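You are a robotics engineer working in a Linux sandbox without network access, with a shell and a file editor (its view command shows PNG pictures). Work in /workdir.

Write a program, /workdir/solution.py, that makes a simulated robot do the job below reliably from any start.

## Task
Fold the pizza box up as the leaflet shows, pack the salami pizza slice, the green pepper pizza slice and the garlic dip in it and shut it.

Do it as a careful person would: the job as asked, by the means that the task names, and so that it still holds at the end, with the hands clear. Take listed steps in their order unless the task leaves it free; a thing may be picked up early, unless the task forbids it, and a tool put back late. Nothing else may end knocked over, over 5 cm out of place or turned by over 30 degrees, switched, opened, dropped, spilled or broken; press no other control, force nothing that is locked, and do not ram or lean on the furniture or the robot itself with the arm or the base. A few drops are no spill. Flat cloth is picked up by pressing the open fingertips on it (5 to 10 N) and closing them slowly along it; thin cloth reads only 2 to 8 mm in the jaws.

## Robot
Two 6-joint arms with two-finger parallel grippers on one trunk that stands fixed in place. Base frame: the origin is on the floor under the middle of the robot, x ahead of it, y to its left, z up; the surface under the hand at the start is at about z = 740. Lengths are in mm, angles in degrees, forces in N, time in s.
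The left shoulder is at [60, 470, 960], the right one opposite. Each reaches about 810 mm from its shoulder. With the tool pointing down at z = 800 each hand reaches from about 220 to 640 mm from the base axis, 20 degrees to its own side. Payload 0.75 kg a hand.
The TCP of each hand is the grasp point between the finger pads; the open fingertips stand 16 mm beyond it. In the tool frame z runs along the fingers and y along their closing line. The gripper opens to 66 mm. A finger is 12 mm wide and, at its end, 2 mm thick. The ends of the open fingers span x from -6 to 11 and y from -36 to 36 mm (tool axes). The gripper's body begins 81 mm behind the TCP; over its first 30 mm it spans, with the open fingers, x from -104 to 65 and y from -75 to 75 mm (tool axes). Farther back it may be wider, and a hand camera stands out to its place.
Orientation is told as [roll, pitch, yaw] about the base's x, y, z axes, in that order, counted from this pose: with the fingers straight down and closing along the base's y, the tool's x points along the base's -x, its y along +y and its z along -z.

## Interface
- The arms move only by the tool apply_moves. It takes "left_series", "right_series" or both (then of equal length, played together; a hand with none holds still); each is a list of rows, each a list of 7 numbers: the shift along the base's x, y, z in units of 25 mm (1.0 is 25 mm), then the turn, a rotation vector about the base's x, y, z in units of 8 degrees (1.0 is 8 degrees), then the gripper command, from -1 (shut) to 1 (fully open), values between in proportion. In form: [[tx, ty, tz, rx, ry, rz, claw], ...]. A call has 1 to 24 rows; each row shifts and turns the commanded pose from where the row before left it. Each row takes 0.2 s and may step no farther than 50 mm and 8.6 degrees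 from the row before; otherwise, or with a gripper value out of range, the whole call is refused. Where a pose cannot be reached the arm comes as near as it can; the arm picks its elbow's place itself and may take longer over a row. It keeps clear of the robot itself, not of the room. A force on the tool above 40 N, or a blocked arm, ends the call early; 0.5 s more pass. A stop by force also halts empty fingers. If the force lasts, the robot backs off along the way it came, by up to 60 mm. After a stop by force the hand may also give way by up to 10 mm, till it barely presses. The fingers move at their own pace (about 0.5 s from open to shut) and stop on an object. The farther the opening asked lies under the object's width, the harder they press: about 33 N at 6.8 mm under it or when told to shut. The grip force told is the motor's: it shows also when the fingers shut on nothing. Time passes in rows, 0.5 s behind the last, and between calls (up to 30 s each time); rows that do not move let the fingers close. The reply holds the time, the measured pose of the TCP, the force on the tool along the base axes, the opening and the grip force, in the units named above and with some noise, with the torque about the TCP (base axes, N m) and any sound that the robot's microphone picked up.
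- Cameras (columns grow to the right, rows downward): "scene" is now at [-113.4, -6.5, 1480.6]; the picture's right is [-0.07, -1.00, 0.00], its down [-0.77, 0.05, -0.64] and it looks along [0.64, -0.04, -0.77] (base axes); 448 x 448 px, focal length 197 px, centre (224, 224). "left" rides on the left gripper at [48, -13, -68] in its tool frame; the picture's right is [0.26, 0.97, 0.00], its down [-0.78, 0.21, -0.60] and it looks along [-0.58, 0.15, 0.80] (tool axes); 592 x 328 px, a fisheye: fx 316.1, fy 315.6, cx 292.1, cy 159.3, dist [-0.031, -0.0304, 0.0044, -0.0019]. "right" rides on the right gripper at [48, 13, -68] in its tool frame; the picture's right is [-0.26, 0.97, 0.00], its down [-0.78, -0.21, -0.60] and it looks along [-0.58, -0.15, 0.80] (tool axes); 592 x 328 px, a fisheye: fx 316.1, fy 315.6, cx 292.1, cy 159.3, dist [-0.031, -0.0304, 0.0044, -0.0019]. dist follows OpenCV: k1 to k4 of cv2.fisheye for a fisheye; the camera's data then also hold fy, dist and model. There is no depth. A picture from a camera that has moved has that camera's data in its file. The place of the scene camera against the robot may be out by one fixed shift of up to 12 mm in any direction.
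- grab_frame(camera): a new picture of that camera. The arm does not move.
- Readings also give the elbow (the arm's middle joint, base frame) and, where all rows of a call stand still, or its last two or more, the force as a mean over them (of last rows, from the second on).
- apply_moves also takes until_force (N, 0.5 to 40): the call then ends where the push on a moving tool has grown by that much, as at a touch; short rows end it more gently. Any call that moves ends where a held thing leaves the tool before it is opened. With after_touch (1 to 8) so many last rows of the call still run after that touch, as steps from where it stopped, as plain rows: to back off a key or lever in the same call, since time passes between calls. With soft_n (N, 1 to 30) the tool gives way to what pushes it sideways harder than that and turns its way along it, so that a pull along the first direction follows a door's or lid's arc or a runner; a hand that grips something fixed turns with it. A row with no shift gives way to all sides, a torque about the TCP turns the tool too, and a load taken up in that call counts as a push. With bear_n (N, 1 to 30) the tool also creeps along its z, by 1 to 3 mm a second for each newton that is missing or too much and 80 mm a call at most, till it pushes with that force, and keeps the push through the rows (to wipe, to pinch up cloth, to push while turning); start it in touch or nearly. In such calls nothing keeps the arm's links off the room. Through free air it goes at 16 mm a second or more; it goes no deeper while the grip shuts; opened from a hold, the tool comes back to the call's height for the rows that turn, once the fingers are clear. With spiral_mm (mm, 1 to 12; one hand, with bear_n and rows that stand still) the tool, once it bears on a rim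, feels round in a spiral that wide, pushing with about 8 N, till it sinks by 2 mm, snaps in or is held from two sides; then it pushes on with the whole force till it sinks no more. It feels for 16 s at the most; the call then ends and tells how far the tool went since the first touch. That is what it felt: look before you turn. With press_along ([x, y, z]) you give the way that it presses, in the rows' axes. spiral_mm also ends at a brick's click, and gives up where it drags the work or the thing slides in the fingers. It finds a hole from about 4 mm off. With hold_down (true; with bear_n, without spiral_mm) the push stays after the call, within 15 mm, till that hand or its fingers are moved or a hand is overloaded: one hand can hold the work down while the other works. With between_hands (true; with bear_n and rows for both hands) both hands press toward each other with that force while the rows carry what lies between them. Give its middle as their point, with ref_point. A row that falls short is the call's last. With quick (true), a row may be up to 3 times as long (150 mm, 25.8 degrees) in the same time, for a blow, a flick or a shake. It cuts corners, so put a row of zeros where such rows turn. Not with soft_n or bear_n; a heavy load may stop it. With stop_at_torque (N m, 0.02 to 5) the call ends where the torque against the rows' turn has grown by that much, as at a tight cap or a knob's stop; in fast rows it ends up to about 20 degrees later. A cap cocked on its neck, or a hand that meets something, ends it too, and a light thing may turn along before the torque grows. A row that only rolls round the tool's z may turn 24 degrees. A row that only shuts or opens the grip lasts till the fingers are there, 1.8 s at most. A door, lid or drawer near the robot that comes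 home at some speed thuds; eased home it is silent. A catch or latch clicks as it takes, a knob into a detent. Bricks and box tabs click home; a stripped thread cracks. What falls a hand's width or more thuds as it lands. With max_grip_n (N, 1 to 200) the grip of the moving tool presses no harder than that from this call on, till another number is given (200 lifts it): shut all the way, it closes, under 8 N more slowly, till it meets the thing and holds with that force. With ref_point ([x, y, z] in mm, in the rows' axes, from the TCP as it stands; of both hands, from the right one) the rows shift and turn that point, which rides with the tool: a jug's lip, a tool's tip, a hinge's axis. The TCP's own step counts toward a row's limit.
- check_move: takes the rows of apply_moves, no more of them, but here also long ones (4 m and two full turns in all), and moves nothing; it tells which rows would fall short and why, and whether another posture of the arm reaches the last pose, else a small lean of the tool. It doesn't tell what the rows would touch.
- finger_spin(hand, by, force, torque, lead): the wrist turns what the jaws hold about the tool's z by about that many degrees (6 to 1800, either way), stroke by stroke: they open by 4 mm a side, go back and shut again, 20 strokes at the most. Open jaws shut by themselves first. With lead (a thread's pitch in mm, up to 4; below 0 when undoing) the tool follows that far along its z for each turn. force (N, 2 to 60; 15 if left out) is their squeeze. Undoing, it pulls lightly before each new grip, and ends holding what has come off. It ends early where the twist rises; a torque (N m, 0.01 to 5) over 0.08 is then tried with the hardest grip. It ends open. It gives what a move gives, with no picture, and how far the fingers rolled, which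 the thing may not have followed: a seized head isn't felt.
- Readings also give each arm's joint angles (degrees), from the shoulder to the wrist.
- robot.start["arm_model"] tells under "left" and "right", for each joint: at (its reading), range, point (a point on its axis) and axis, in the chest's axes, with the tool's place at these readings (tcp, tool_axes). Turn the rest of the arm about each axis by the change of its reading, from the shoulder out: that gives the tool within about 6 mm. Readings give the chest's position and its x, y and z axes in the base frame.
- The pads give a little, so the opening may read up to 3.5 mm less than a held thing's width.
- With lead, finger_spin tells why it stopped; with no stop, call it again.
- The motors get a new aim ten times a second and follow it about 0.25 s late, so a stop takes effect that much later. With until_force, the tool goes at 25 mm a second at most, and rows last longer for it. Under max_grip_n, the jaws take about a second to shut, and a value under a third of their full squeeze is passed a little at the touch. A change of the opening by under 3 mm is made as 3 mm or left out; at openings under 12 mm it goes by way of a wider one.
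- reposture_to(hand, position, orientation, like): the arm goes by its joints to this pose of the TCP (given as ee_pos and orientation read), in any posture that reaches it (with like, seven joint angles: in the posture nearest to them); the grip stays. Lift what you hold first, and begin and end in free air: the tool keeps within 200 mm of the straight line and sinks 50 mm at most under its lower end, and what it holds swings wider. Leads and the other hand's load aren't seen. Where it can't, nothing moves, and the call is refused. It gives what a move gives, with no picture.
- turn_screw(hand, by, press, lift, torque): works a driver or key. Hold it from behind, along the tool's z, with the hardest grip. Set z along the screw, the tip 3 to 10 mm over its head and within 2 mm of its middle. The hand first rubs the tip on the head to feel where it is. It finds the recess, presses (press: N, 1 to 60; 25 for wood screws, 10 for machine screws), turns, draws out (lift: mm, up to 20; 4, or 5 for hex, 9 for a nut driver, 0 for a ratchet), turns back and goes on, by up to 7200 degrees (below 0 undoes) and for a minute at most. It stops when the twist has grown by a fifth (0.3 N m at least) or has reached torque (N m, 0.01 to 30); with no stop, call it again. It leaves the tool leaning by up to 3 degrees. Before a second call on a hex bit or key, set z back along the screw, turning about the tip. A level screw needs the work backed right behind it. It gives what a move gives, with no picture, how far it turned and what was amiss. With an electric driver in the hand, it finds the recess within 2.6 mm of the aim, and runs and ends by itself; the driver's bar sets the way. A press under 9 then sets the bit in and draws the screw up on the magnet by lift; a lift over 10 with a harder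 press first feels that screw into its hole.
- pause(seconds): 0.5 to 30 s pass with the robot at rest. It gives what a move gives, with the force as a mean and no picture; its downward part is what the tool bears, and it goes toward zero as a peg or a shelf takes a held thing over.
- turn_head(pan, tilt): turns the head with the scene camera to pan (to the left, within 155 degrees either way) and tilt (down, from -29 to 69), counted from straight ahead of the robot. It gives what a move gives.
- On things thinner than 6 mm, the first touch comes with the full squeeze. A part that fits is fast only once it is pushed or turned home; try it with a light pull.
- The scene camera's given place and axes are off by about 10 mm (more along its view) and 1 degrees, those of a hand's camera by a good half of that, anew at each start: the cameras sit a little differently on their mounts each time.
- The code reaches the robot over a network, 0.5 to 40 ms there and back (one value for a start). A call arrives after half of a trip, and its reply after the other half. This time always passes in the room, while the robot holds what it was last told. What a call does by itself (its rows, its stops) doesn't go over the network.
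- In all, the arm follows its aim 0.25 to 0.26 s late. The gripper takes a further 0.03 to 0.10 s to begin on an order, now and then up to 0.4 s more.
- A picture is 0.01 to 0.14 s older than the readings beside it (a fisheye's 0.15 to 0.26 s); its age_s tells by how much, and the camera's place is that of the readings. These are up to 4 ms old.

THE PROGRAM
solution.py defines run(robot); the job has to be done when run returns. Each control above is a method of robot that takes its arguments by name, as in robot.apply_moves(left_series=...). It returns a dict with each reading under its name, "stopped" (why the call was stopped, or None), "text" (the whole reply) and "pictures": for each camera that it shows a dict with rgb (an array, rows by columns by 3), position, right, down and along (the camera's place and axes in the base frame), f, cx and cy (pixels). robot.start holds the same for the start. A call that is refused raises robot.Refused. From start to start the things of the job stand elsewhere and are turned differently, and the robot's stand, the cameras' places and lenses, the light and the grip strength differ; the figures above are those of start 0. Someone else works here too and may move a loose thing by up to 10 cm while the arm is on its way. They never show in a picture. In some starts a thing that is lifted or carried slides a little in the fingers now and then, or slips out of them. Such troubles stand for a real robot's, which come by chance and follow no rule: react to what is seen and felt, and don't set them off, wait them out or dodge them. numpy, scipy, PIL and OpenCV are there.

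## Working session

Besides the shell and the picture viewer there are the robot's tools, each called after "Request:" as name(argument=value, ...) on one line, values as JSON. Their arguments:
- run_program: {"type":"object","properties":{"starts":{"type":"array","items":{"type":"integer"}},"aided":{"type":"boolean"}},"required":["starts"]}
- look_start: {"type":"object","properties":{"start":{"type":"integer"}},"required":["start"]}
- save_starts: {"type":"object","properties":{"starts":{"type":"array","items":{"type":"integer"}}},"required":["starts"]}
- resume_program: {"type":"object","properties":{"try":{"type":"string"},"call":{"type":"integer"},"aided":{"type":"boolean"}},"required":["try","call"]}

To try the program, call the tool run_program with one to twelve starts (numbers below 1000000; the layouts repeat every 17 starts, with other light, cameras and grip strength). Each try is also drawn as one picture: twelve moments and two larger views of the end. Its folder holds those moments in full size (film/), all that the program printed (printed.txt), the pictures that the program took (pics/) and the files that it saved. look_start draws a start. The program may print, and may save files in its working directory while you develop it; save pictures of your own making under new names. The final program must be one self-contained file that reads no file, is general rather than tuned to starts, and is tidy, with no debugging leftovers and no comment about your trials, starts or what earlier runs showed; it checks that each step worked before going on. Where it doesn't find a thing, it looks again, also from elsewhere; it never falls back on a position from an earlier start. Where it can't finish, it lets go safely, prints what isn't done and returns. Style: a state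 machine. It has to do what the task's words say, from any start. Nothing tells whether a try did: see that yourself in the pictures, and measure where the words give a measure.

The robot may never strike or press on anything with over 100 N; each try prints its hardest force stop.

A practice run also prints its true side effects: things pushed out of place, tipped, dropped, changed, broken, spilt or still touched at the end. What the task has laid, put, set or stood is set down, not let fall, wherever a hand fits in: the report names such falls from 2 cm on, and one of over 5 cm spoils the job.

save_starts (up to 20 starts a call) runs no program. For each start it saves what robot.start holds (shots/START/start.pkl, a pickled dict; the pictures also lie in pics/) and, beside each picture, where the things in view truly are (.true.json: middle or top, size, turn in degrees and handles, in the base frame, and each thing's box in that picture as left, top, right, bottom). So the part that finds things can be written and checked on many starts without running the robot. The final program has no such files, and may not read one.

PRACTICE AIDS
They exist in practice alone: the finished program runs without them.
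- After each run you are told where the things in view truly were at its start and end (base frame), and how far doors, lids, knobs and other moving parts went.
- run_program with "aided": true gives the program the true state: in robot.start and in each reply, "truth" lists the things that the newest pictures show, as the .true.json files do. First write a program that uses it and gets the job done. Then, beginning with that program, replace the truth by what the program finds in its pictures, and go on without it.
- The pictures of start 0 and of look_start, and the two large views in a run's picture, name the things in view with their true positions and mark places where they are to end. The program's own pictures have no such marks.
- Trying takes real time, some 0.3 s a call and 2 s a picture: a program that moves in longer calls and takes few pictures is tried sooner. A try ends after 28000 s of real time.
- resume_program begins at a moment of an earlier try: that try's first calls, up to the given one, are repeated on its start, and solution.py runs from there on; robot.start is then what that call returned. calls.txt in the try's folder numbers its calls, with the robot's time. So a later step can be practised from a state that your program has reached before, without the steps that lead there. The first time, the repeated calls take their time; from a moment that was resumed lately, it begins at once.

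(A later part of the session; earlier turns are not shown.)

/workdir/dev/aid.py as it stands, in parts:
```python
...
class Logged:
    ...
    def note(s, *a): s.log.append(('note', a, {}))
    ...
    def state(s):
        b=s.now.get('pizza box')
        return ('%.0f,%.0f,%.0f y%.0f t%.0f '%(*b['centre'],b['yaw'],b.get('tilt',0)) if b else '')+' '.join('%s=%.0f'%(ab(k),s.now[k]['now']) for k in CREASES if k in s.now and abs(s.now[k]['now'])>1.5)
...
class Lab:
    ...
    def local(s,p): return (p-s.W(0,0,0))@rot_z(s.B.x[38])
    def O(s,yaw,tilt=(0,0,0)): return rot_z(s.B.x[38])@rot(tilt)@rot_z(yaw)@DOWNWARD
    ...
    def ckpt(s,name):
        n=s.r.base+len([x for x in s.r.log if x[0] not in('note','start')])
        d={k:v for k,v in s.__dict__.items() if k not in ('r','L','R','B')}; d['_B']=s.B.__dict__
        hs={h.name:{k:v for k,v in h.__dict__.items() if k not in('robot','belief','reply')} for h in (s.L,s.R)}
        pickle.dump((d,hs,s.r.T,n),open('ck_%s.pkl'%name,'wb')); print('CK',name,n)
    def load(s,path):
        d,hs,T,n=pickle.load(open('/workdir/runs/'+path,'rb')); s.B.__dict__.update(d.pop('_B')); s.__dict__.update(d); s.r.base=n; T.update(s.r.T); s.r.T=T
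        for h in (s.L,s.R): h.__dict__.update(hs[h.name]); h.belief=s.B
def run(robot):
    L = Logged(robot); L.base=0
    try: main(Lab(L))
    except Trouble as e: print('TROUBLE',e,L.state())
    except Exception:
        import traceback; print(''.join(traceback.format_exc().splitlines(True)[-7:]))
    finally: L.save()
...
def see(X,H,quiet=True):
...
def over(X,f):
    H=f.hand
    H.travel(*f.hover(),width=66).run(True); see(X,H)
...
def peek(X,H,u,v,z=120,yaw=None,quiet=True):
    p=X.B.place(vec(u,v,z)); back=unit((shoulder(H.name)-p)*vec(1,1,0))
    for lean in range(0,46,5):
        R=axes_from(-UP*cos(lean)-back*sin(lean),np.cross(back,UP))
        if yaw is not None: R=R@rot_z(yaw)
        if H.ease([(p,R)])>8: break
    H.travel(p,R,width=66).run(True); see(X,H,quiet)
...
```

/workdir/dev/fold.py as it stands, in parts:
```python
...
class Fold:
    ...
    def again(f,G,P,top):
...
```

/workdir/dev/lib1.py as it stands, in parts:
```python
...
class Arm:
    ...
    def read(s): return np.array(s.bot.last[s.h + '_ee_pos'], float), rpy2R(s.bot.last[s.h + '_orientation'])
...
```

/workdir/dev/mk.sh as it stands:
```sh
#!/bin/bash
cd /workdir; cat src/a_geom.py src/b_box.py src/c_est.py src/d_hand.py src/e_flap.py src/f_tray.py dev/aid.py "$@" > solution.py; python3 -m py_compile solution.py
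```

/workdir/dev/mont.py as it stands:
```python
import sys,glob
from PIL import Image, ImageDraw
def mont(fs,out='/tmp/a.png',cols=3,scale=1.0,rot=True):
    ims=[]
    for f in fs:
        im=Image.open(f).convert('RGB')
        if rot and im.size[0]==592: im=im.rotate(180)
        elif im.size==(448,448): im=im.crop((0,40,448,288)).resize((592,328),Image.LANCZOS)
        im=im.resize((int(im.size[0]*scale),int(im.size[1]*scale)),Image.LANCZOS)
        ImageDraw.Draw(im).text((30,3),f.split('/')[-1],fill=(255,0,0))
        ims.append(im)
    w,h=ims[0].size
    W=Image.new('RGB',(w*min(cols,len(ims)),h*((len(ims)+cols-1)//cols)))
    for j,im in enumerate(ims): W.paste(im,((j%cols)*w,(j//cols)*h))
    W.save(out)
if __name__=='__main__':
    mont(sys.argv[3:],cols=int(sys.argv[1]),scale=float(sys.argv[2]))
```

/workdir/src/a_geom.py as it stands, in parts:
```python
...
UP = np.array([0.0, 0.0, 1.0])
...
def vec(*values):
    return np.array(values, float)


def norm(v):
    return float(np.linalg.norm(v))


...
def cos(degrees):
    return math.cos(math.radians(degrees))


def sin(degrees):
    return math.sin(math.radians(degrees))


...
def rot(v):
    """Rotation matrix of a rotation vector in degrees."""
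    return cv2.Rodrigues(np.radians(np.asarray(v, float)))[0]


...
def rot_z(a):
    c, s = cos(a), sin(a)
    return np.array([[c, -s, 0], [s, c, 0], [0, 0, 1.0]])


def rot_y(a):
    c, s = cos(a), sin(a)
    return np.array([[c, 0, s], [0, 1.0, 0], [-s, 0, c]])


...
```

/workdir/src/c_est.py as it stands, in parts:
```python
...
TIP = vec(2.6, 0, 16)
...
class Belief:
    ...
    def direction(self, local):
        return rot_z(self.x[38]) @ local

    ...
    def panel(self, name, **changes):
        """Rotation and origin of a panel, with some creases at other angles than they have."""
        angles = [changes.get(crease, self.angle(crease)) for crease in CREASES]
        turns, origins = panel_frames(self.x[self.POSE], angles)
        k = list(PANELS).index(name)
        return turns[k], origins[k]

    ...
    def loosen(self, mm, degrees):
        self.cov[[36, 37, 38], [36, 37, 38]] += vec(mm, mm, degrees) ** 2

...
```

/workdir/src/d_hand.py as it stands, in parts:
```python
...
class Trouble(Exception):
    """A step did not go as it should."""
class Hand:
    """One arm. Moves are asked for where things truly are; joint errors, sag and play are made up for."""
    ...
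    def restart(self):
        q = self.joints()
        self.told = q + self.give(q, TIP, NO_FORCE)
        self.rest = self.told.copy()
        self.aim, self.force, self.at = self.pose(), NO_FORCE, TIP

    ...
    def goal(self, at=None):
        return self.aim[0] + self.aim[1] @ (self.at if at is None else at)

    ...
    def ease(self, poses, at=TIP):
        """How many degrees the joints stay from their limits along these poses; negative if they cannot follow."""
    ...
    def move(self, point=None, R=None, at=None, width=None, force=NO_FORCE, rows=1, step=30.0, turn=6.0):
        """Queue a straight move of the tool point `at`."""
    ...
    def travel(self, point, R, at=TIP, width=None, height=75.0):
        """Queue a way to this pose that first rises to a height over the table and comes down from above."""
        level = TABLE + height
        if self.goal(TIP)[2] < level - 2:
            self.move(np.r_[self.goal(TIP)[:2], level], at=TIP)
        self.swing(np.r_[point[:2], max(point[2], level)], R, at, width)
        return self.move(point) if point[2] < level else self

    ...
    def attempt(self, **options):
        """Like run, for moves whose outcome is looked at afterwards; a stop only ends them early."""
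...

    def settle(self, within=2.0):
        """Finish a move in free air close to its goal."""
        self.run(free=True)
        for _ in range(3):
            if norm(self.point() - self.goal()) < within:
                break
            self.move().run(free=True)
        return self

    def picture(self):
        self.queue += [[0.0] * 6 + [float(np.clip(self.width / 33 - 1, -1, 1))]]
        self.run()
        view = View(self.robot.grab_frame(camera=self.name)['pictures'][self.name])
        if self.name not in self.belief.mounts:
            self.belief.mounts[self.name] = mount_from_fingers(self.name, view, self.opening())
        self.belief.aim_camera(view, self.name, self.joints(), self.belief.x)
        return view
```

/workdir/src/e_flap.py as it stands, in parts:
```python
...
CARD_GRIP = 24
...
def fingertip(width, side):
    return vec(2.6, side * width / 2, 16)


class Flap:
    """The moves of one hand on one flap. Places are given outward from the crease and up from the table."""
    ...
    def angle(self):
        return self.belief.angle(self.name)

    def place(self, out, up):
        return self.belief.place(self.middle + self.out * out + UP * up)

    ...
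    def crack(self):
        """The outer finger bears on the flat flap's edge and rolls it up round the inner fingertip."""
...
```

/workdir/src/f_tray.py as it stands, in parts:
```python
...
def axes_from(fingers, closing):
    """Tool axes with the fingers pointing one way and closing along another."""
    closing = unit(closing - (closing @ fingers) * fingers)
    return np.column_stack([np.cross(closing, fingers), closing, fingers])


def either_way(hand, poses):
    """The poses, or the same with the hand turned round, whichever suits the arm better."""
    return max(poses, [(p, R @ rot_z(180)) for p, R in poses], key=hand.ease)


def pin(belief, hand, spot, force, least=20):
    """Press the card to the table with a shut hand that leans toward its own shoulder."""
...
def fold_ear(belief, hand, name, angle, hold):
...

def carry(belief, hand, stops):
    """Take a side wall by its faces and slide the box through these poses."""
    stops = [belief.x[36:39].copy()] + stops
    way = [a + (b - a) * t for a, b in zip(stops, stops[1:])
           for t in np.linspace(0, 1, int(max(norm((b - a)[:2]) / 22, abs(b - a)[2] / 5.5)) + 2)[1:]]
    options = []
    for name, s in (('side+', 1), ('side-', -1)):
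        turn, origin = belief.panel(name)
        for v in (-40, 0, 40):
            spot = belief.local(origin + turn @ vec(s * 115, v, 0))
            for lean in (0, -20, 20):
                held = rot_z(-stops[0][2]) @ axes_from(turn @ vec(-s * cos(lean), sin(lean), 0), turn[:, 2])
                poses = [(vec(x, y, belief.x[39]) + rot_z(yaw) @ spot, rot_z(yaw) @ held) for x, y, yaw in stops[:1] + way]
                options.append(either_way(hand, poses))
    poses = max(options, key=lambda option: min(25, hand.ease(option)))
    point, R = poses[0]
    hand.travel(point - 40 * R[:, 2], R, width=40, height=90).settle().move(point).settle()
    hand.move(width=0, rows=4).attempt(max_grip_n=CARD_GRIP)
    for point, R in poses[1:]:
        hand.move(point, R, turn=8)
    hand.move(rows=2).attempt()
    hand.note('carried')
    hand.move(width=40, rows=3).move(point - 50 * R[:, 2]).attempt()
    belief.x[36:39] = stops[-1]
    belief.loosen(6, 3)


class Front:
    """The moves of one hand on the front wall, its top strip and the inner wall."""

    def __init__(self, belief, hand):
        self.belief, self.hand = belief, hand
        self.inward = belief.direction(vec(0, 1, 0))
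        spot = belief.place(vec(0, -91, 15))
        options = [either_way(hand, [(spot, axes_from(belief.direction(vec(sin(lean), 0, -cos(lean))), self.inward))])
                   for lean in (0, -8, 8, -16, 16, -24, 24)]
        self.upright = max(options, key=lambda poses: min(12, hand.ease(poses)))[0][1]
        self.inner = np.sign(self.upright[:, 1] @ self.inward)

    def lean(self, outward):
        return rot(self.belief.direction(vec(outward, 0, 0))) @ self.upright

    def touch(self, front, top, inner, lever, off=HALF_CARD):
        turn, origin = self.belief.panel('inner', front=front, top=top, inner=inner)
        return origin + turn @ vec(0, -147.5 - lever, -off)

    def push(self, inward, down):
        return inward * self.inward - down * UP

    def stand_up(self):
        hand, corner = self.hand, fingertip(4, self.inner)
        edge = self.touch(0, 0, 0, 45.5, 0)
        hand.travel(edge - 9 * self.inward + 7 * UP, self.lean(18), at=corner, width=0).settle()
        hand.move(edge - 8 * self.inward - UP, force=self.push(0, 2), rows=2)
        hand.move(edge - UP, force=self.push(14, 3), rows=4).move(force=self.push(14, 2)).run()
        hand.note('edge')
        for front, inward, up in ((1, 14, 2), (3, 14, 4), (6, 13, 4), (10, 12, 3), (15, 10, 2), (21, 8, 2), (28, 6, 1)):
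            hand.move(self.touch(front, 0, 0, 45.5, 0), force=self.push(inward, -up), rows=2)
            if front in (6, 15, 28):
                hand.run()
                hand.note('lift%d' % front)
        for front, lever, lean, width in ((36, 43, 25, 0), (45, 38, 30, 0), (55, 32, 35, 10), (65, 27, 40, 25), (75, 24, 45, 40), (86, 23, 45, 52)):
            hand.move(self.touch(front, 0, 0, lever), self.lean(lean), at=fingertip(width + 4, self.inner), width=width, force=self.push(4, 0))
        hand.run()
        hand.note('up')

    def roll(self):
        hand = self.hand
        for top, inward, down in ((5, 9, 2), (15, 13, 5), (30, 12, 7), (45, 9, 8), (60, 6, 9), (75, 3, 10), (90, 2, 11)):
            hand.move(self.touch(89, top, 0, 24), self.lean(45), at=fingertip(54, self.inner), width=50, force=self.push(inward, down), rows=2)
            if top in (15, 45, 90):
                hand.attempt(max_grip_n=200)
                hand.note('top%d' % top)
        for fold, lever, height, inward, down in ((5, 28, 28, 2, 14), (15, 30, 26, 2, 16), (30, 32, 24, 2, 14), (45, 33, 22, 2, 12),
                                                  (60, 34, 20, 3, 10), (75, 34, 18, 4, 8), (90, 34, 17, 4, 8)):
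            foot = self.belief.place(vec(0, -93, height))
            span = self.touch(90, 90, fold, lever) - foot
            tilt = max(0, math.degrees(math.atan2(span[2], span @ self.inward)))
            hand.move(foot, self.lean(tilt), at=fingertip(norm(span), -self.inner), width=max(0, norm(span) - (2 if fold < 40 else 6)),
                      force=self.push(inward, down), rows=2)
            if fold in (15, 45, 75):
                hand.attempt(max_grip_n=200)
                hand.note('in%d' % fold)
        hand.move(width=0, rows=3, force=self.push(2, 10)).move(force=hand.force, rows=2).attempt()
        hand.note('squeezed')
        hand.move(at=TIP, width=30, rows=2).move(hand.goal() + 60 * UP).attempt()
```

View /tmp/a.png

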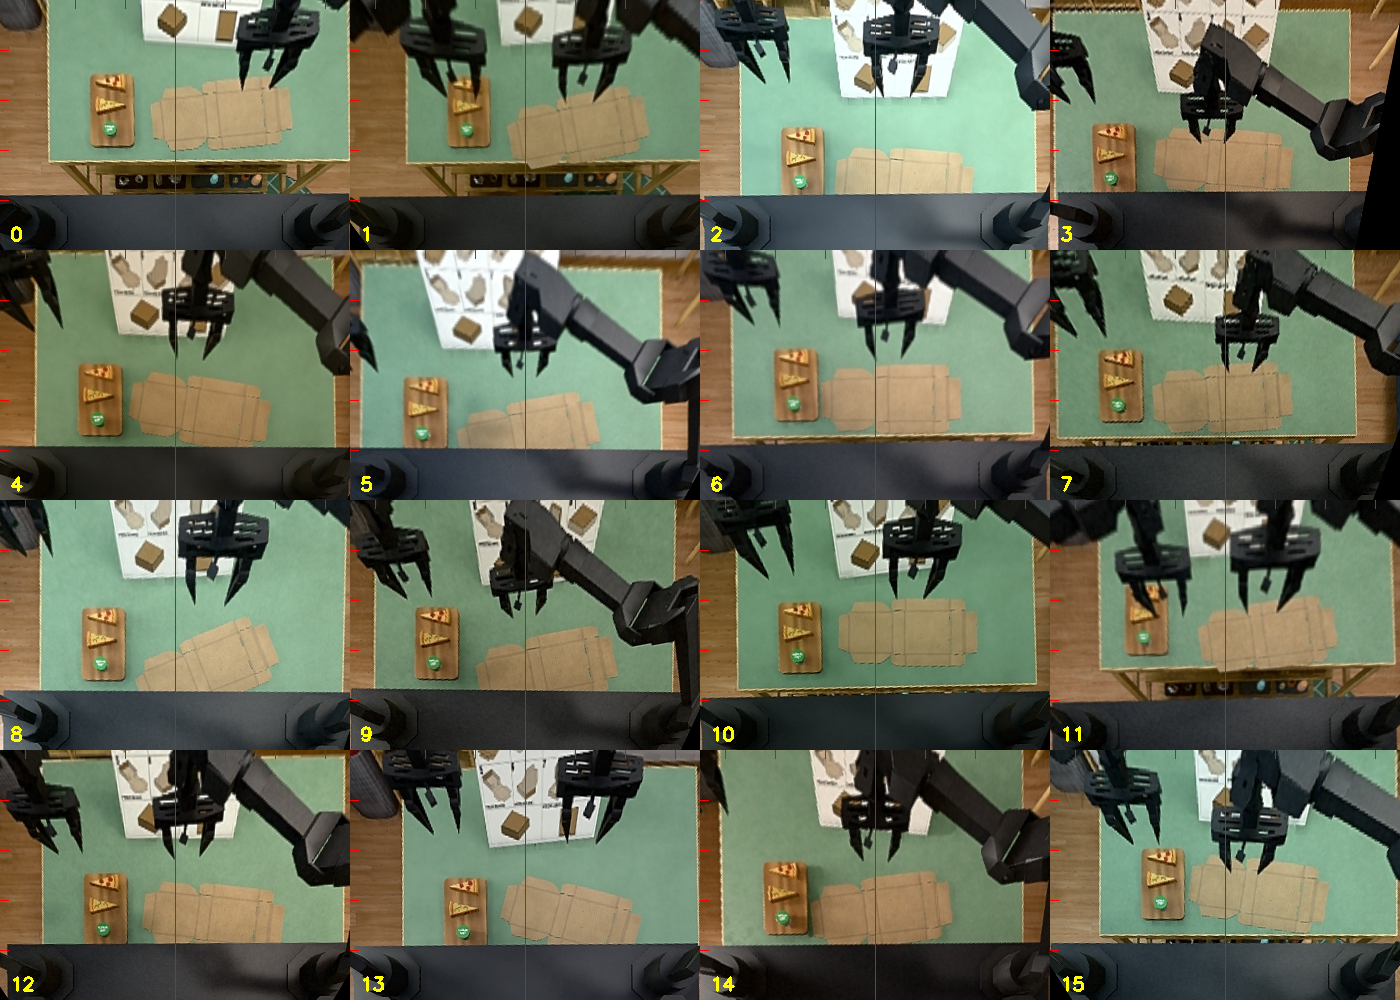

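```bash
cd /workdir; python3 dev/mont.py 2 0.8 runs/039_start15/pics/{297_right,313_right,319_left,325_left}.png; python3 - <<'E'
import pickle
log=pickle.load(open('/workdir/runs/039_start15/log.pkl','rb'))
for i in (68,69,70,71):
    r=log[i][2]; t=r['truth']; t=t['things'] if isinstance(t,dict) else t
    print(i,[(x['name'][10:],x['now'],x['centre']) for x in t if x['name'][10:] in ('front wall','wall top','inner wall')], r['right_wrist_force'])
E
```

```text
68 [('inner wall', 0.5, [406.0, 73.0, 742.0]), ('wall top', 0.1, [406.0, 45.0, 742.0]), ('front wall', 0.0, [406.0, 18.0, 742.0])] [0.0, -2.3, 30.3]
69 [('inner wall', 6.3, [408.0, 71.0, 748.0]), ('wall top', 6.6, [408.0, 44.0, 742.0]), ('front wall', 0.6, [407.0, 16.0, 742.0])] [-0.6, -2.6, 30.4]
70 [('inner wall', 7.7, [408.0, 68.0, 760.0]), ('wall top', 8.5, [408.0, 43.0, 749.0]), ('front wall', 8.1, [408.0, 16.0, 745.0])] [0.4, -2.0, 30.8]
71 [('inner wall', -0.4, [408.0, 71.0, 742.0]), ('wall top', -0.3, [408.0, 44.0, 742.0]), ('front wall', 0.7, [407.0, 16.0, 742.0])] [1.0, -2.4, 29.4]
```

View /tmp/a.png

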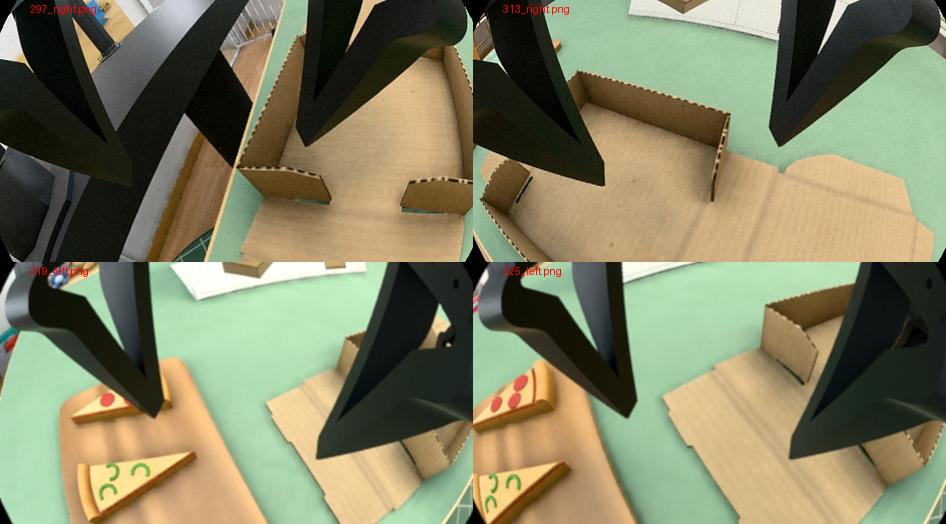

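```bash
cd /workdir; python3 - <<'E'
s=open('src/f_tray.py').read()
i=s.index("        spot = belief.place(vec(0, -91, 15))"); j=s.index("    def lean(self")
s=s[:i]+'''        keys = [((-193, 2), 18), ((-110, 100), 18), ((-160, 40), 45), ((-93, 80), 45), ((-60, 53), 45), ((-80, 25), 25), ((-88, 15), 0)]
        options = [belief.direction(axes_from(vec(sin(lean), 0, -cos(lean)), vec(0, way, 0)))
                   for lean in (0, -7, 7, -14, 14, -21, 21, -28, 28) for way in (1, -1)]
        self.upright = max(options, key=lambda R: min(12, hand.ease(
            [(belief.place(vec(0, *spot)), rot(belief.direction(vec(outward, 0, 0))) @ R) for spot, outward in keys])))
        self.inner = np.sign(self.upright[:, 1] @ self.inward)

'''+s[j:]
i=s.index("        for front, inward, up in ((1, 14"); j=s.index("    def roll(self)")
s=s[:i]+'''        for front in (1, 3, 6, 10, 15, 21, 28, 36, 45, 54, 63, 72, 80):
            along, across = 13 - max(0, front - 30) / 12, min(3, front)
            hand.move(self.touch(front, 0, 0, 45.5, 0), rows=2 if front < 30 else 1,
                      force=self.push(along * cos(front) + across * sin(front), along * sin(front) - across * cos(front)))
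            if front in (6, 15, 28, 54, 80):
                hand.run()
                hand.note('lift%d' % front)
        hand.move(hand.goal() + 15 * UP - 15 * self.inward, rows=2).move(hand.goal() - 40 * self.inward).run()

'''+s[j:]
s=s.replace('''        hand = self.hand
        for top, inward, down in ((5, 9, 2)''','''        hand, tip = self.hand, fingertip(54, self.inner)
        start = [self.belief.angle(name) for name in ('front', 'top', 'inner')]
        under = self.touch(*start, 26, 8)
        hand.travel(under - 45 * self.inward + 10 * UP, self.lean(45), at=tip, width=50, height=90).move(under).settle()
        for t in (0.25, 0.5, 0.75, 1):
            hand.move(self.touch(start[0] + (86 - start[0]) * t, start[1], start[2], 24), force=self.push(4 * t, 0))
        hand.run()
        hand.note('up')
        for top, inward, down in ((5, 9, 2)''')
open('src/f_tray.py','w').write(s)
E
cat > dev/e33.py <<'E'
def main(X):
    X.load('039_start15/ck_j.pkl'); A=X.R; B=X.B; L=X.L
    F=Front(B,L); print(F.upright.round(2)[:,[0,2]].T*100)
    F.stand_up()
    peek(X,L,0,-230); peek(X,L,-50,-200,130); print(X.r.state()); X.ckpt('k')
    if B.angle('front')<25: return
    F=Front(B,L); F.roll()
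    peek(X,L,0,-150); print(X.r.state()); X.ckpt('l')
E
dev/mk.sh dev/e33.py
```

```text
(no output)
```

Request:
resume_program(try="039_start15", call=280, aided=true)

```text
start 15: the program ran to its end; ended at 563 s after 14 calls; force stops 0; side effects: pz box is still touched; picture: runs/040_start15/film.png
truly, at the start (base frame, mm): pizza box middle [409.0, -217.0, 741.0], turned -8.0 degrees; salami pizza slice middle [542.0, 241.0, 761.0], turned -90.0 degrees; pizza box inside top [409.0, -216.0, 743.0], turned -8.0 degrees; green pepper pizza slice middle [455.0, 239.0, 761.0], turned 90.0 degrees; garlic dip middle [360.0, 240.0, 764.0], turned -90.0 degrees; pizza serving board middle [450.0, 240.0, 746.0], turned -90.0 degrees; pizza box left back ear middle [316.0, -86.0, 741.0], turned to 0.0 degrees (shut 90.0, open 0.0); pizza box lid flap middle [458.0, 113.0, 741.0], turned to 0.0 degrees (shut 90.0, open 0.0); pizza box left lid wing middle [343.0, 26.0, 741.0], turned to 0.0 degrees (shut 90.0, open 0.0); pizza box left side middle [299.0, -201.0, 741.0], turned to 0.0 degrees (shut 90.0, open 0.0); pizza box back wall middle [426.0, -102.0, 741.0], turned to -0.0 degrees (shut 90.0, open 0.0); pizza box lid middle [442.0, 8.0, 741.0], turned to 0.0 degrees (shut 90.0, open 0.0); pizza box right lid wing middle [543.0, -4.0, 741.0], turned to 0.0 degrees (shut 90.0, open 0.0); pizza box left front ear middle [282.0, -317.0, 741.0], turned to -0.0 degrees (shut 90.0, open 0.0); pizza box right back ear middle [536.0, -119.0, 741.0], turned to 0.0 degrees (shut 90.0, open 0.0); pizza box front wall middle [392.0, -332.0, 741.0], turned to -0.0 degrees (shut 90.0, open 0.0)
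truly, at the end (base frame, mm): pizza box middle [407.0, -99.0, 741.0], turned -180.0 degrees; salami pizza slice middle [542.0, 241.0, 761.0], turned -90.0 degrees; pizza box inside top [407.0, -101.0, 743.0], turned -180.0 degrees; green pepper pizza slice middle [455.0, 239.0, 761.0], turned 90.0 degrees; garlic dip middle [360.0, 240.0, 764.0], turned -90.0 degrees; pizza box back wall middle [407.0, -215.0, 742.0], turned to 0.0 degrees (shut 90.0, open 0.0); pizza box right back ear middle [345.0, -192.0, 768.0], turned to 79.9 degrees (shut 90.0, open 0.0); pizza box left back ear middle [468.0, -192.0, 768.0], turned to 80.4 degrees (shut 90.0, open 0.0); pizza box right side middle [318.0, -99.0, 766.0], turned to 84.8 degrees (shut 90.0, open 0.0); pizza box left side middle [495.0, -99.0, 766.0], turned to 86.6 degrees (shut 90.0, open 0.0); pizza box right front ear middle [347.0, -13.0, 769.0], turned to 93.4 degrees (shut 90.0, open 0.0); pizza box left front ear middle [465.0, -12.0, 768.0], turned to 93.3 degrees (shut 90.0, open 0.0); pizza box inner wall middle [406.0, 72.0, 747.0], turned to -0.9 degrees (shut 90.0, open 0.0); pizza box front wall middle [407.0, 17.0, 742.0], turned to 0.2 degrees (shut 90.0, open 0.0); pizza box wall top middle [406.0, 45.0, 742.0], turned to 10.4 degrees (shut 90.0, open 0.0); pizza box lid middle [407.0, -326.0, 742.0], turned to -0.0 degrees (shut 90.0, open 0.0)
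truly, parts that move: pizza box left back ear turns from 90 (shut) to 0 (open) degrees: 0 at the start, 0 to 80.5 on the way, 80.4 at the end; pizza box lid flap turns from 90 (shut) to 0 (open) degrees: 0 at the start, 0 to 0.8 on the way, 0.6 at the end; pizza box left lid wing turns from 90 (shut) to 0 (open) degrees: 0 at the start, 0 to 0.1 on the way, 0.1 at the end; pizza box left side turns from 90 (shut) to 0 (open) degrees: 0 at the start, 0 to 86.8 on the way, 86.6 at the end; pizza box back wall turns from 90 (shut) to 0 (open) degrees: -0 at the start, -0.2 to 0.1 on the way, 0 at the end; pizza box lid turns from 90 (shut) to 0 (open) degrees: 0 at the start, -0.1 to 0.2 on the way, -0 at the end; pizza box right lid wing turns from 90 (shut) to 0 (open) degrees: 0 at the start, 0 to 0.1 on the way, 0.1 at the end; pizza box left front ear turns from 90 (shut) to 0 (open) degrees: -0 at the start, -0 to 156.8 on the way, 93.3 at the end
[[-99.  -1. -12.]
 [ 12.   0. -99.]]
edge p0,-195,3 F2,-17,1 w0/25 407,-98,741 y-180 t0 si+=85 fe+=93 be+=80 si-=87 fe-=93 be-=80
lift6 p0,-193,12 F1,-15,-5 w0/26 407,-99,741 y-180 t0 to=4 in=4 si+=85 fe+=93 be+=80 si-=87 fe-=93 be-=80
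lift15 p0,-187,32 F1,-14,-1 w0/26 407,-99,741 y-180 t0 fr=3 to=14 in=14 si+=85 fe+=93 be+=80 si-=87 fe-=93 be-=80
lift28 p24,-153,53 F0,1,-4 w0/26 407,-99,741 y-180 t0 to=10 si+=85 fe+=93 be+=80 si-=87 fe-=93 be-=80
lift54 p18,-138,80 F3,-5,0 w0/26 407,-99,741 y-180 t0 to=10 si+=85 fe+=93 be+=80 si-=87 fe-=93 be-=80
lift80 p13,-107,92 F5,-7,0 w0/26 407,-99,741 y-180 t0 to=10 si+=85 fe+=93 be+=80 si-=87 fe-=93 be-=80
407,-99,741 y-180 t0 to=10 si+=85 fe+=93 be+=80 si-=87 fe-=93 be-=80
CK k 294
```

```bash
cd /workdir; python3 - <<'E'
s=open('src/f_tray.py').read()
i=s.index("def carry("); j=s.index("class Front:")
s=s[:i]+'''def take_wall(belief, hand, motion):
    """Grip a side wall by its faces where the arm can best follow a motion of the box; returns the hand's poses.

    `motion` gives, for the wall on either side, the rotations and origins that the box is to go through.
    """
    options = []
    for name, s in (('side+', 1), ('side-', -1)):
        turn, origin = belief.panel(name)
        for v in (0, -40, 40):
            spot = belief.local(origin + turn @ vec(s * 115, v, 0))
            for lean in (0, -20, 20):
                held = rot_z(-belief.x[38]) @ axes_from(turn @ vec(-s * cos(lean), sin(lean), 0), turn[:, 2])
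                options.append(either_way(hand, [(place + R @ spot, R @ held) for R, place in motion(s)]))
    poses = max(options, key=lambda option: min(25, hand.ease(option)))
    point, R = poses[0]
    hand.travel(point - 40 * R[:, 2], R, width=40, height=90).settle().move(point).settle()
    hand.move(width=0, rows=4).attempt(max_grip_n=CARD_GRIP)
    return poses


def leave_wall(hand):
    hand.move(width=40, rows=3).move(hand.goal() - 50 * hand.aim[1][:, 2]).attempt()


def carry(belief, hand, stops):
    """Slide the box by a side wall through these poses."""
    stops = [belief.x[36:39].copy()] + stops
    way = stops[:1] + [a + (b - a) * t for a, b in zip(stops, stops[1:])
                       for t in np.linspace(0, 1, int(max(norm((b - a)[:2]) / 22, abs(b - a)[2] / 5.5)) + 2)[1:]]
    for point, R in take_wall(belief, hand, lambda s: [(rot_z(yaw), vec(x, y, belief.x[39])) for x, y, yaw in way])[1:]:
        hand.move(point, R, turn=8)
    hand.move(rows=2).attempt()
    leave_wall(hand)
    belief.x[36:39] = stops[-1]
    belief.loosen(6, 3)


def tip_up(belief, hand):
    """Lift one side of the blank off the table; returns the pose that lays it down again."""
    def rolled(s):
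        turns = [rot_z(belief.x[38]) @ rot_y(-s * angle) for angle in (0, 8)]
        return [(R, belief.place(vec(-s * 105, 0, 0)) + R @ vec(s * 105, 0, 0)) for R in turns]
    down, up = take_wall(belief, hand, rolled)
    hand.move(*up, rows=3).run()
    return down


'''+s[j:]
i=s.index("    def stand_up(self)"); j=s.index("    def roll(self)")
s=s[:i]+'''    def stand_up(self, helper):
        hand, corner = self.hand, fingertip(4, self.inner)
        under = self.touch(0, 0, 0, 30, -2.5)
        hand.travel(under - 30 * self.inward + 8 * UP, self.lean(35), at=corner, width=0).settle(3)
        down = tip_up(self.belief, helper)
        hand.move(under - 26 * self.inward).settle().move(under, rows=2).run()
        hand.note('under')
        helper.move(*down, rows=3)
        leave_wall(helper)
        helper.picture()
        hand.note('down')
        pin(self.belief, helper, (0, 35), 24, 10)
        hand.note('pinned')
        for front in (6, 12, 20, 28, 36, 45, 54, 63, 72, 80):
            hand.move(self.touch(front, 0, 0, 28), force=self.push(3 * sin(front), -3 * cos(front)), rows=2 if front < 30 else 1)
            if front in (12, 20, 28, 54, 80):
                hand.run()
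                hand.note('lift%d' % front)
        for front in (70, 55, 40, 30):
            hand.move(self.touch(front, 0, 0, 28))
        hand.move(hand.goal() - 45 * self.inward).run()

'''+s[j:]
s=s.replace("keys = [((-193, 2), 18), ((-110, 100), 18),","keys = [((-205, 2), 35), ((-110, 80), 35),")
open('src/f_tray.py','w').write(s)
E
cat > dev/e33.py <<'E'
def main(X):
    X.load('039_start15/ck_j.pkl'); A=X.R; B=X.B; L=X.L
    A.move(A.goal()+70*UP).run(True)
    F=Front(B,L); print(F.upright.round(2)[:,[0,2]].T*100)
    F.stand_up(A)
    peek(X,L,0,-230); peek(X,L,-50,-200,130); print(X.r.state()); X.ckpt('k')
    if B.angle('front')<25: return
    F=Front(B,L); F.roll()
    peek(X,L,0,-150); print(X.r.state()); X.ckpt('l')
E
dev/mk.sh dev/e33.py
```

```text
(no output)
```

Request:
resume_program(try="039_start15", call=280, aided=true)

```text
start 15: the program ran to its end; ended at 592 s after 33 calls; force stops 1, the hardest at 40 N; side effects: pz box is still touched; pz box front is still touched; pz box inner is still touched; picture: runs/041_start15/film.png
truly, at the start (base frame, mm): pizza box middle [409.0, -217.0, 741.0], turned -8.0 degrees; salami pizza slice middle [542.0, 241.0, 761.0], turned -90.0 degrees; pizza box inside top [409.0, -216.0, 743.0], turned -8.0 degrees; green pepper pizza slice middle [455.0, 239.0, 761.0], turned 90.0 degrees; garlic dip middle [360.0, 240.0, 764.0], turned -90.0 degrees; pizza serving board middle [450.0, 240.0, 746.0], turned -90.0 degrees; pizza box left back ear middle [316.0, -86.0, 741.0], turned to 0.0 degrees (shut 90.0, open 0.0); pizza box lid flap middle [458.0, 113.0, 741.0], turned to 0.0 degrees (shut 90.0, open 0.0); pizza box left lid wing middle [343.0, 26.0, 741.0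], turned to 0.0 degrees (shut 90.0, open 0.0); pizza box left side middle [299.0, -201.0, 741.0], turned to 0.0 degrees (shut 90.0, open 0.0); pizza box back wall middle [426.0, -102.0, 741.0], turned to -0.0 degrees (shut 90.0, open 0.0); pizza box lid middle [442.0, 8.0, 741.0], turned to 0.0 degrees (shut 90.0, open 0.0); pizza box right lid wing middle [543.0, -4.0, 741.0], turned to 0.0 degrees (shut 90.0, open 0.0); pizza box left front ear middle [282.0, -317.0, 741.0], turned to -0.0 degrees (shut 90.0, open 0.0); pizza box right back ear middle [536.0, -119.0, 741.0], turned to 0.0 degrees (shut 90.0, open 0.0); pizza box front wall middle [392.0, -332.0, 741.0], turned to -0.0 degrees (shut 90.0, open 0.0)
truly, at the end (base frame, mm): pizza box middle [407.0, -121.0, 741.0], turned -177.0 degrees; salami pizza slice middle [542.0, 241.0, 761.0], turned -90.0 degrees; pizza box inside top [407.0, -123.0, 743.0], turned -177.0 degrees; green pepper pizza slice middle [455.0, 240.0, 761.0], turned 90.0 degrees; garlic dip middle [358.0, 239.0, 764.0], turned -95.0 degrees; pizza box wall top middle [403.0, -53.0, 786.0], turned to 63.1 degrees (shut 90.0, open 0.0); pizza box front wall middle [402.0, -40.0, 764.0], turned to 113.9 degrees (shut 90.0, open 0.0); pizza box right front ear middle [313.0, -65.0, 769.0], turned to 154.6 degrees (shut 90.0, open 0.0); pizza box inner wall middle [404.0, -80.0, 784.0], turned to 8.5 degrees (shut 90.0, open 0.0); pizza box back wall middle [413.0, -237.0, 742.0], turned to 0.0 degrees (shut 90.0, open 0.0); pizza box right side middle [306.0, -127.0, 762.0], turned to 55.5 degrees (shut 90.0, open 0.0); pizza box left side middle [507.0, -116.0, 762.0], turned to 55.6 degrees (shut 90.0, open 0.0); pizza box right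 back ear middle [334.0, -219.0, 777.0], turned to 79.7 degrees (shut 90.0, open 0.0); pizza box left back ear middle [490.0, -210.0, 777.0], turned to 80.1 degrees (shut 90.0, open 0.0); pizza box left front ear middle [493.0, -55.0, 769.0], turned to 154.7 degrees (shut 90.0, open 0.0); pizza box lid middle [419.0, -348.0, 742.0], turned to -0.0 degrees (shut 90.0, open 0.0)
truly, parts that move: pizza box left back ear turns from 90 (shut) to 0 (open) degrees: 0 at the start, 0 to 80.4 on the way, 80.1 at the end; pizza box lid flap turns from 90 (shut) to 0 (open) degrees: 0 at the start, 0 to 0 on the way, 0 at the end; pizza box left lid wing turns from 90 (shut) to 0 (open) degrees: 0 at the start, 0 to 0 on the way, 0 at the end; pizza box left side turns from 90 (shut) to 0 (open) degrees: 0 at the start, 0 to 86.6 on the way, 55.6 at the end; pizza box back wall turns from 90 (shut) to 0 (open) degrees: -0 at the start, -0.5 to 0.2 on the way, 0 at the end; pizza box lid turns from 90 (shut) to 0 (open) degrees: 0 at the start, 0 to 0 on the way, -0 at the end; pizza box right lid wing turns from 90 (shut) to 0 (open) degrees: 0 at the start, 0 to 0.1 on the way, 0.1 at the end; pizza box left front ear turns from 90 (shut) to 0 (open) degrees: -0 at the start, -0 to 154.7 on the way, 154.7 at the end
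[[-99.  -1. -12.]
 [ 12.   0. -99.]]
under p-5,-185,4 F4,-7,3 w0/26 411,-106,756 y179 t8 si+=85 fe+=93 be+=80 si-=87 fe-=93 be-=80
down p-5,-185,4 F4,-7,3 w0/26 408,-115,742 y180 t0 fr=2 to=2 in=2 si+=85 fe+=93 be+=80 si-=87 fe-=93 be-=80
pinned p-5,-185,4 F4,-7,3 w0/26 408,-115,741 y180 t0 fr=2 to=2 in=2 si+=85 fe+=93 be+=80 si-=87 fe-=93 be-=80
lift12 p0,-177,16 F2,-5,-4 w0/26 408,-115,741 y180 t0 fr=7 to=4 in=3 si+=85 fe+=93 be+=80 si-=87 fe-=93 be-=80
lift20 p1,-173,28 F1,-3,-5 w0/26 408,-115,741 y180 t0 fr=11 to=7 in=6 si+=85 fe+=93 be+=80 si-=87 fe-=93 be-=80
lift28 p1,-169,38 F1,-6,-3 w0/26 408,-115,741 y180 t0 fr=14 to=10 in=9 si+=85 fe+=93 be+=80 si-=87 fe-=93 be-=80
lift54 p1,-141,72 F1,-5,-2 w0/26 408,-115,741 y180 t0 fr=31 to=22 in=14 si+=85 fe+=93 be+=80 si-=87 fe-=93 be-=80
lift80 p1,-106,86 F4,-6,1 w0/26 408,-115,741 y180 t0 fr=61 to=16 in=8 si+=85 fe+=93 be+=80 si-=87 fe-=93 be-=80
408,-115,741 y180 t0 fr=27 to=7 si+=85 fe+=93 be+=80 si-=87 fe-=93 be-=80
CK k 305
up p43,-75,63 F1,-12,4 w49/0 405,-118,741 y-177 t0 fr=102 to=15 in=4 si+=74 fe+=150 be+=80 si-=72 fe-=141 be-=80
top15 p58,-48,68 F-1,-8,4 w49/0 405,-118,741 y-177 t0 fr=105 to=37 in=11 si+=69 fe+=150 be+=80 si-=69 fe-=150 be-=80
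top45 p57,-45,53 F5,-20,15 w52/8 406,-119,741 y-177 t0 fr=110 to=55 in=11 si+=60 fe+=152 be+=80 si-=60 fe-=152 be-=80
stopped: stopped in row 4 (left hand): the force on the tool passed i
top90 p47,-64,30 F2,-2,3 w51/4 407,-121,741 y-177 t0 fr=114 to=63 in=8 si+=56 fe+=155 be+=80 si-=56 fe-=155 be-=80
TROUBLE the left hand cannot reach [378. -38. 785.] 407,-121,741 y-177 t0 fr=114 to=63 in=8 si+=56 fe+=155 be+=80 si-=56 fe-=155 be-=80
```

```bash
cd /workdir; python3 - <<'E'
import pickle,numpy as np
np.set_printoptions(precision=0,suppress=True,linewidth=220)
log=pickle.load(open('/workdir/runs/041_start15/log.pkl','rb'))
for i,(n,kw,r) in enumerate(log):
    if n=='apply_moves' and 'left_series' in kw:
        t=r['truth']; t=t['things'] if isinstance(t,dict) else t
        rows=np.array(kw['left_series'])
        print(i,len(rows),rows[:,:3].sum(0)*25,np.array(r['left_ee_pos']),np.array(r['left_orientation']),np.array(r['left_joint angles'])[[0,1,3,4,5,6]],np.array(r['left_wrist_force']),[round(x['now']) for x in t if x['name'][10:] in ('front wall','wall top','inner wall')], r['text'][:60] if r['stopped'] or 'short' in r['text'] else '')
E
```

```text
2 12 [ -4.  19. -82.] [399. 115. 761.] [-34.  -6.   2.] [ 38.  36. 108.  70.  23. -26.] [-4.  3.  4.] [0, 0, 0] 
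7 1 [ -3.  -8. -10.] [401. 110. 751.] [-34.  -6.   3.] [ 38.  38. 107.  71.  23. -26.] [-2.  4.  4.] [0, 0, 0] 
8 2 [ -1. -25.   1.] [405.  93. 751.] [-34.  -6.   3.] [ 40.  39. 103.  66.  23. -17.] [-4.  7.  3.] [0, 0, 1] 
14 4 [ 3. -9. 30.] [400.  84. 763.] [-34.  -5.   3.] [ 41.  38. 102.  61.  24. -12.] [-2.  5. -4.] [3, 4, 7] 
15 2 [-1. -3. 12.] [400.  81. 775.] [-34.  -5.   3.] [ 41.  36. 102.  58.  24.  -8.] [-1.  3. -5.] [6, 7, 11] 
16 2 [-1. -5. 11.] [400.  77. 785.] [-34.  -5.   3.] [ 42.  36. 101.  54.  25.  -4.] [-1.  6. -3.] [9, 10, 14] 
17 3 [ -3. -25.  30.] [401.  49. 819.] [-34.  -6.   3.] [44. 34. 97. 45. 27.  9.] [-1.  5. -2.] [14, 22, 31] 
18 3 [ -4. -33.   3.] [401.  14. 834.] [-34.  -6.   3.] [47. 35. 90. 36. 29. 21.] [-4.  6.  1.] [8, 16, 61] 
19 6 [  7. 112. -40.] [400. 117. 789.] [-34.  -5.   3.] [ 37.  32. 108.  61.  26. -15.] [ 5. -4. -4.] [1, 7, 27] 
20 11 [ 6.  7. 78.] [408. 128. 872.] [  2.   0. -44.] [46. 32. 79. -3. 69.  2.] [-5.  5.  0.] [1, 27, 7] 
21 1 [0. 0. 0.] [409. 128. 873.] [  3.   0. -44.] [46. 32. 79. -3. 69.  2.] [-5.  5.  0.] [1, 27, 7] 
24 4 [ 55. -45.  13.] [460.  79. 884.] [  3.   0. -44.] [45. 48. 49. -3. 84.  1.] [-7.  7.  0.] [1, 27, 7] 
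25 1 [0. 0. 0.] [460.  79. 885.] [  3.   0. -44.] [45. 48. 48. -3. 84.  1.] [-9.  8. -1.] [1, 27, 7] 
28 23 [ -63.   -9. -124.] [408.  87. 768.] [-46. -10.  10.] [ 39.  38. 110. -67. -24. 118.] [-11.  19.  19.] [1, 7, 27] 
29 1 [-12. -12.  -4.] [411.  80. 768.] [-46. -10.  10.] [ 40.  38. 109. -67. -24. 119.] [-6. 18. 18.] [2, 8, 30] 
30 1 [-19.  -3.  -8.] [411.  80. 768.] [-46. -10.   9.] [ 40.  38. 109. -67. -24. 119.] [ 9. 10. 11.] [2, 8, 30] 
31 1 [-14.  -5.  -4.] [411.  80. 768.] [-46. -10.  10.] [ 40.  38. 109. -67. -24. 119.] [10. 12. 14.] [2, 8, 30] 
32 4 [-18. -88.  49.] [357. -16. 791.] [-44.  -8.   4.] [ 53.  39.  98. -95. -17. 155.] [-2. 12.  4.] [15, 102, 4] 
33 4 [-23. -22.  -4.] [344. -42. 796.] [-44.  -9.   2.] [  55.   41.   94. -101.  -17.  161.] [1. 8. 4.] [37, 11, 105] 
34 4 [ 11.  -2. -15.] [345. -46. 781.] [-43.  -8.   2.] [  56.   43.   92. -104.  -17.  164.] [-5. 20. 15.] [55, 110, 11] 
35 6 [ 14.   6. -31.] [353. -45. 777.] [-43.  -8.   2.] [  55.   44.   91. -102.  -17.  163.] [-2.  2.  3.] [63, 114, 8] clock: 592.1
left_ee_pos: [352.6, -45.3, 777.2]
left_orienta
```

View /workdir/runs/041_start15/film.png

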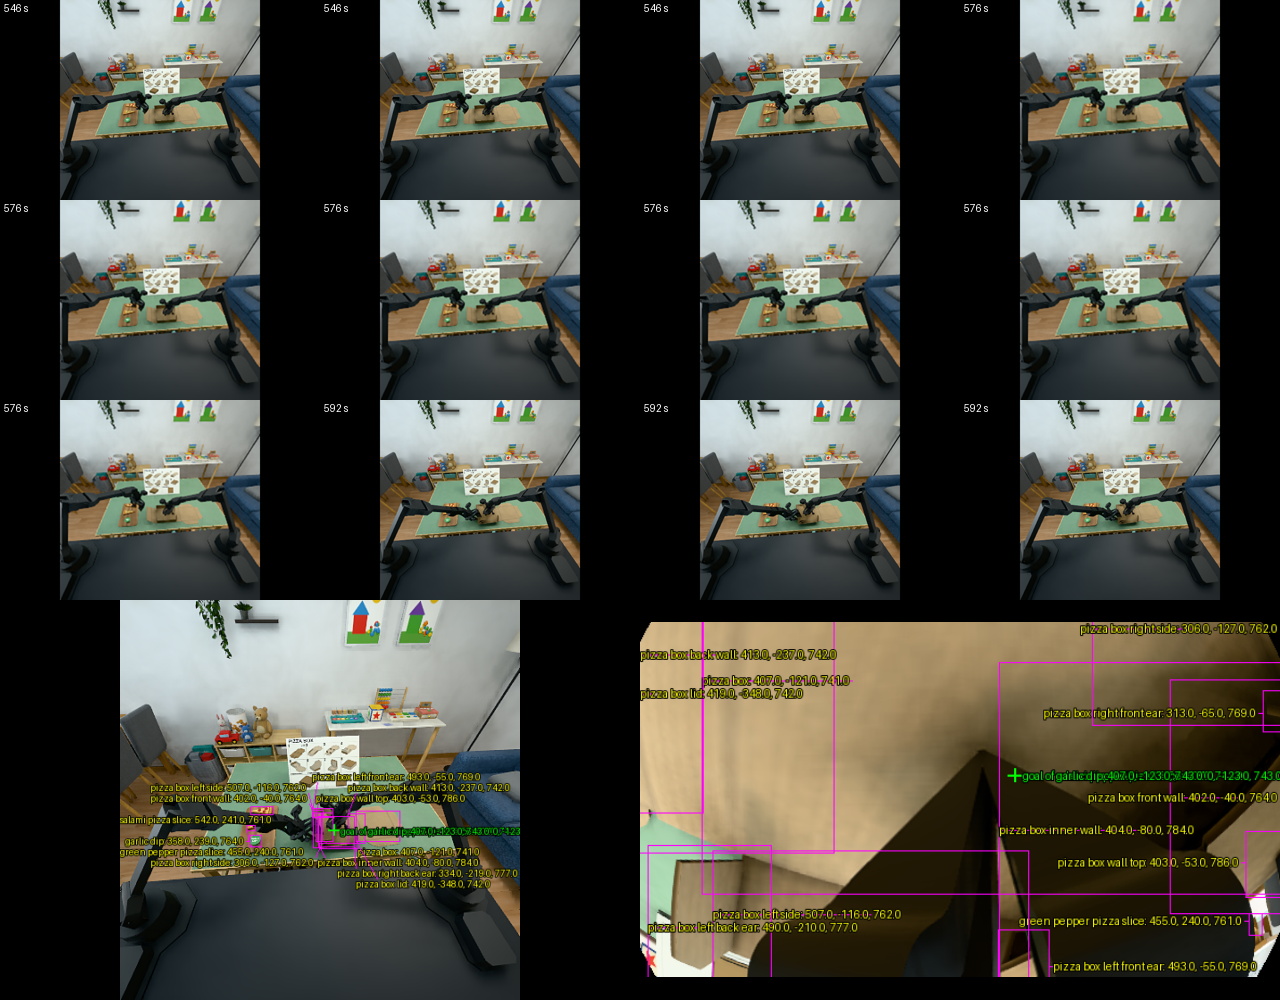

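```bash
cd /workdir; cp src/f_tray.py dev/f_tray_041.py; python3 - <<'E'
s=open('src/d_hand.py').read()
i=s.index("    def settle(self"); j=s.index("    def picture(self")
s=s[:i]+'''    def settle(self, within=2.0):
        """Finish a move in free air close to its goal."""
        self.run()
        for _ in range(3):
            miss = norm(self.point() - self.goal())
            if miss < within:
                break
            self.run(free=True).move().run()
            if miss > 6 and norm(self.point() - self.goal()) > 0.8 * miss:
                self.restart()
                raise Trouble('the %s hand is held up' % self.name)
        return self

'''+s[j:]
open('src/d_hand.py','w').write(s)
s=open('src/f_tray.py').read()
i=s.index("def tip_up("); j=s.index("class Front:")
s=s[:i]+s[j:]
s=s.replace("keys = [((-205, 2), 35), ((-110, 80), 35), ((-160, 40), 45), ((-93, 80), 45), ((-60, 53), 45), ((-80, 25), 25), ((-88, 15), 0)]",
"keys = [((-165, 5), 0), ((-50, 70), 0), ((-160, 60), 40), ((-60, 53), 40), ((-80, 25), 25), ((-88, 15), 0)]")
i=s.index("    def stand_up(self")
s=s[:i]+'''    def angles(self):
        return vec(*[self.belief.angle(name) for name in ('front', 'top', 'inner')])

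    def curl(self):
        """A push along the front wall on the inner wall's edge bends the wall up and its top strip over."""
        hand, start = self.hand, self.angles()
        edge = self.touch(*start, 45.5)
        foot = np.r_[edge[:2], max(edge[2] - 11, self.belief.x[39] + 3)]
        hand.travel(foot - 8 * self.inward, self.lean(0), at=fingertip(66, -self.inner), width=66).settle()
        hand.move(foot, force=self.push(5, 0), rows=2)
        for front, top, inner, force in ((4, 12, 30, 8), (10, 18, 40, 8), (20, 25, 43, 8), (35, 35, 43, 8), (52, 48, 42, 8), (68, 62, 40, 8)):
            inner += max(0, start[2] - 18)
            point = self.touch(front, top, inner, 45.5) - 11 * UP if front + top + inner < 90 else self.touch(front, top, inner, 34)
            hand.move(point, force=self.push(force * cos(front), force * sin(front)), rows=3).run()
            hand.note('curl%d %.0f,%.0f' % (front, *self.belief.local(point)[1:]))
        hand.move(hand.goal() + 40 * UP - 35 * self.inward, rows=3).move(hand.goal() + 20 * UP).run()

    def roll(self):
        """The outer finger stands the front wall up; the inner one rolls the inner wall over the ears and down."""
        hand, start = self.hand, self.angles()
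        hand.travel(self.touch(*start, 32, 14), self.lean(40), at=fingertip(52, self.inner), width=49, height=110).settle()
        upright = vec(86, 55, 36)
        for t in (0.25, 0.5, 0.75, 1):
            hand.move(self.touch(*(start + (upright - start) * t), 32), force=self.push(2 + t, 5 * t), rows=2)
            if t in (0.5, 1):
                hand.attempt(max_grip_n=200)
                hand.note('up %.0f,%.0f' % tuple(self.belief.local(hand.goal())[1:]))
        for top, fold, height, inward, down in ((72, 39, 25, 2, 9), (88, 43, 22, 2, 10), (90, 58, 20, 2, 10), (90, 74, 18, 3, 9), (90, 90, 17, 3, 9)):
            foot = self.belief.place(vec(0, -93, height))
            span = self.touch(90, top, fold, 33) - foot
            tilt = max(0, math.degrees(math.atan2(span[2], span @ self.inward)))
            hand.move(foot, self.lean(tilt), at=fingertip(norm(span), -self.inner), width=max(0, norm(span) - 4),
                      force=self.push(inward, down), rows=2).attempt()
            hand.note('in%d t%.0f' % (top + fold, tilt))
        hand.move(width=0, rows=3, force=self.push(2, 10)).move(force=hand.force, rows=2).attempt()
        hand.note('squeezed')
        hand.move(at=TIP, width=30, rows=2).move(hand.goal() + 60 * UP).attempt()
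'''
open('src/f_tray.py','w').write(s)
E
cat > dev/e34.py <<'E'
def main(X):
    X.load('033_start15/ck_e.pkl'); A=X.R; B=X.B; L=X.L
    H=Hand.note; Hand.note=lambda *a:0
    for n in ('front ear+','front ear-'):
        A.travel(B.place(vec(60 if '+' in n else -60,-90 if 'front' in n else 60,110)),X.O(50),width=66).run(True); see(X,A)
        fold_ear(B,A,n,160,8)
    Hand.note=H; X.ckpt('m')
    f=Flap(B,A,'top'); over(X,f); f.crack(); over(X,f); print(X.r.state()); X.ckpt('n')
    Front(B,A).curl(); peek(X,A,-40,-140,130); print(X.r.state()); X.ckpt('o')
    if B.angle('top')<15: return
    Front(B,A).roll(); peek(X,A,-40,-110,130); print(X.r.state()); X.ckpt('p')
E
dev/mk.sh dev/e34.py
```

```text
(no output)
```

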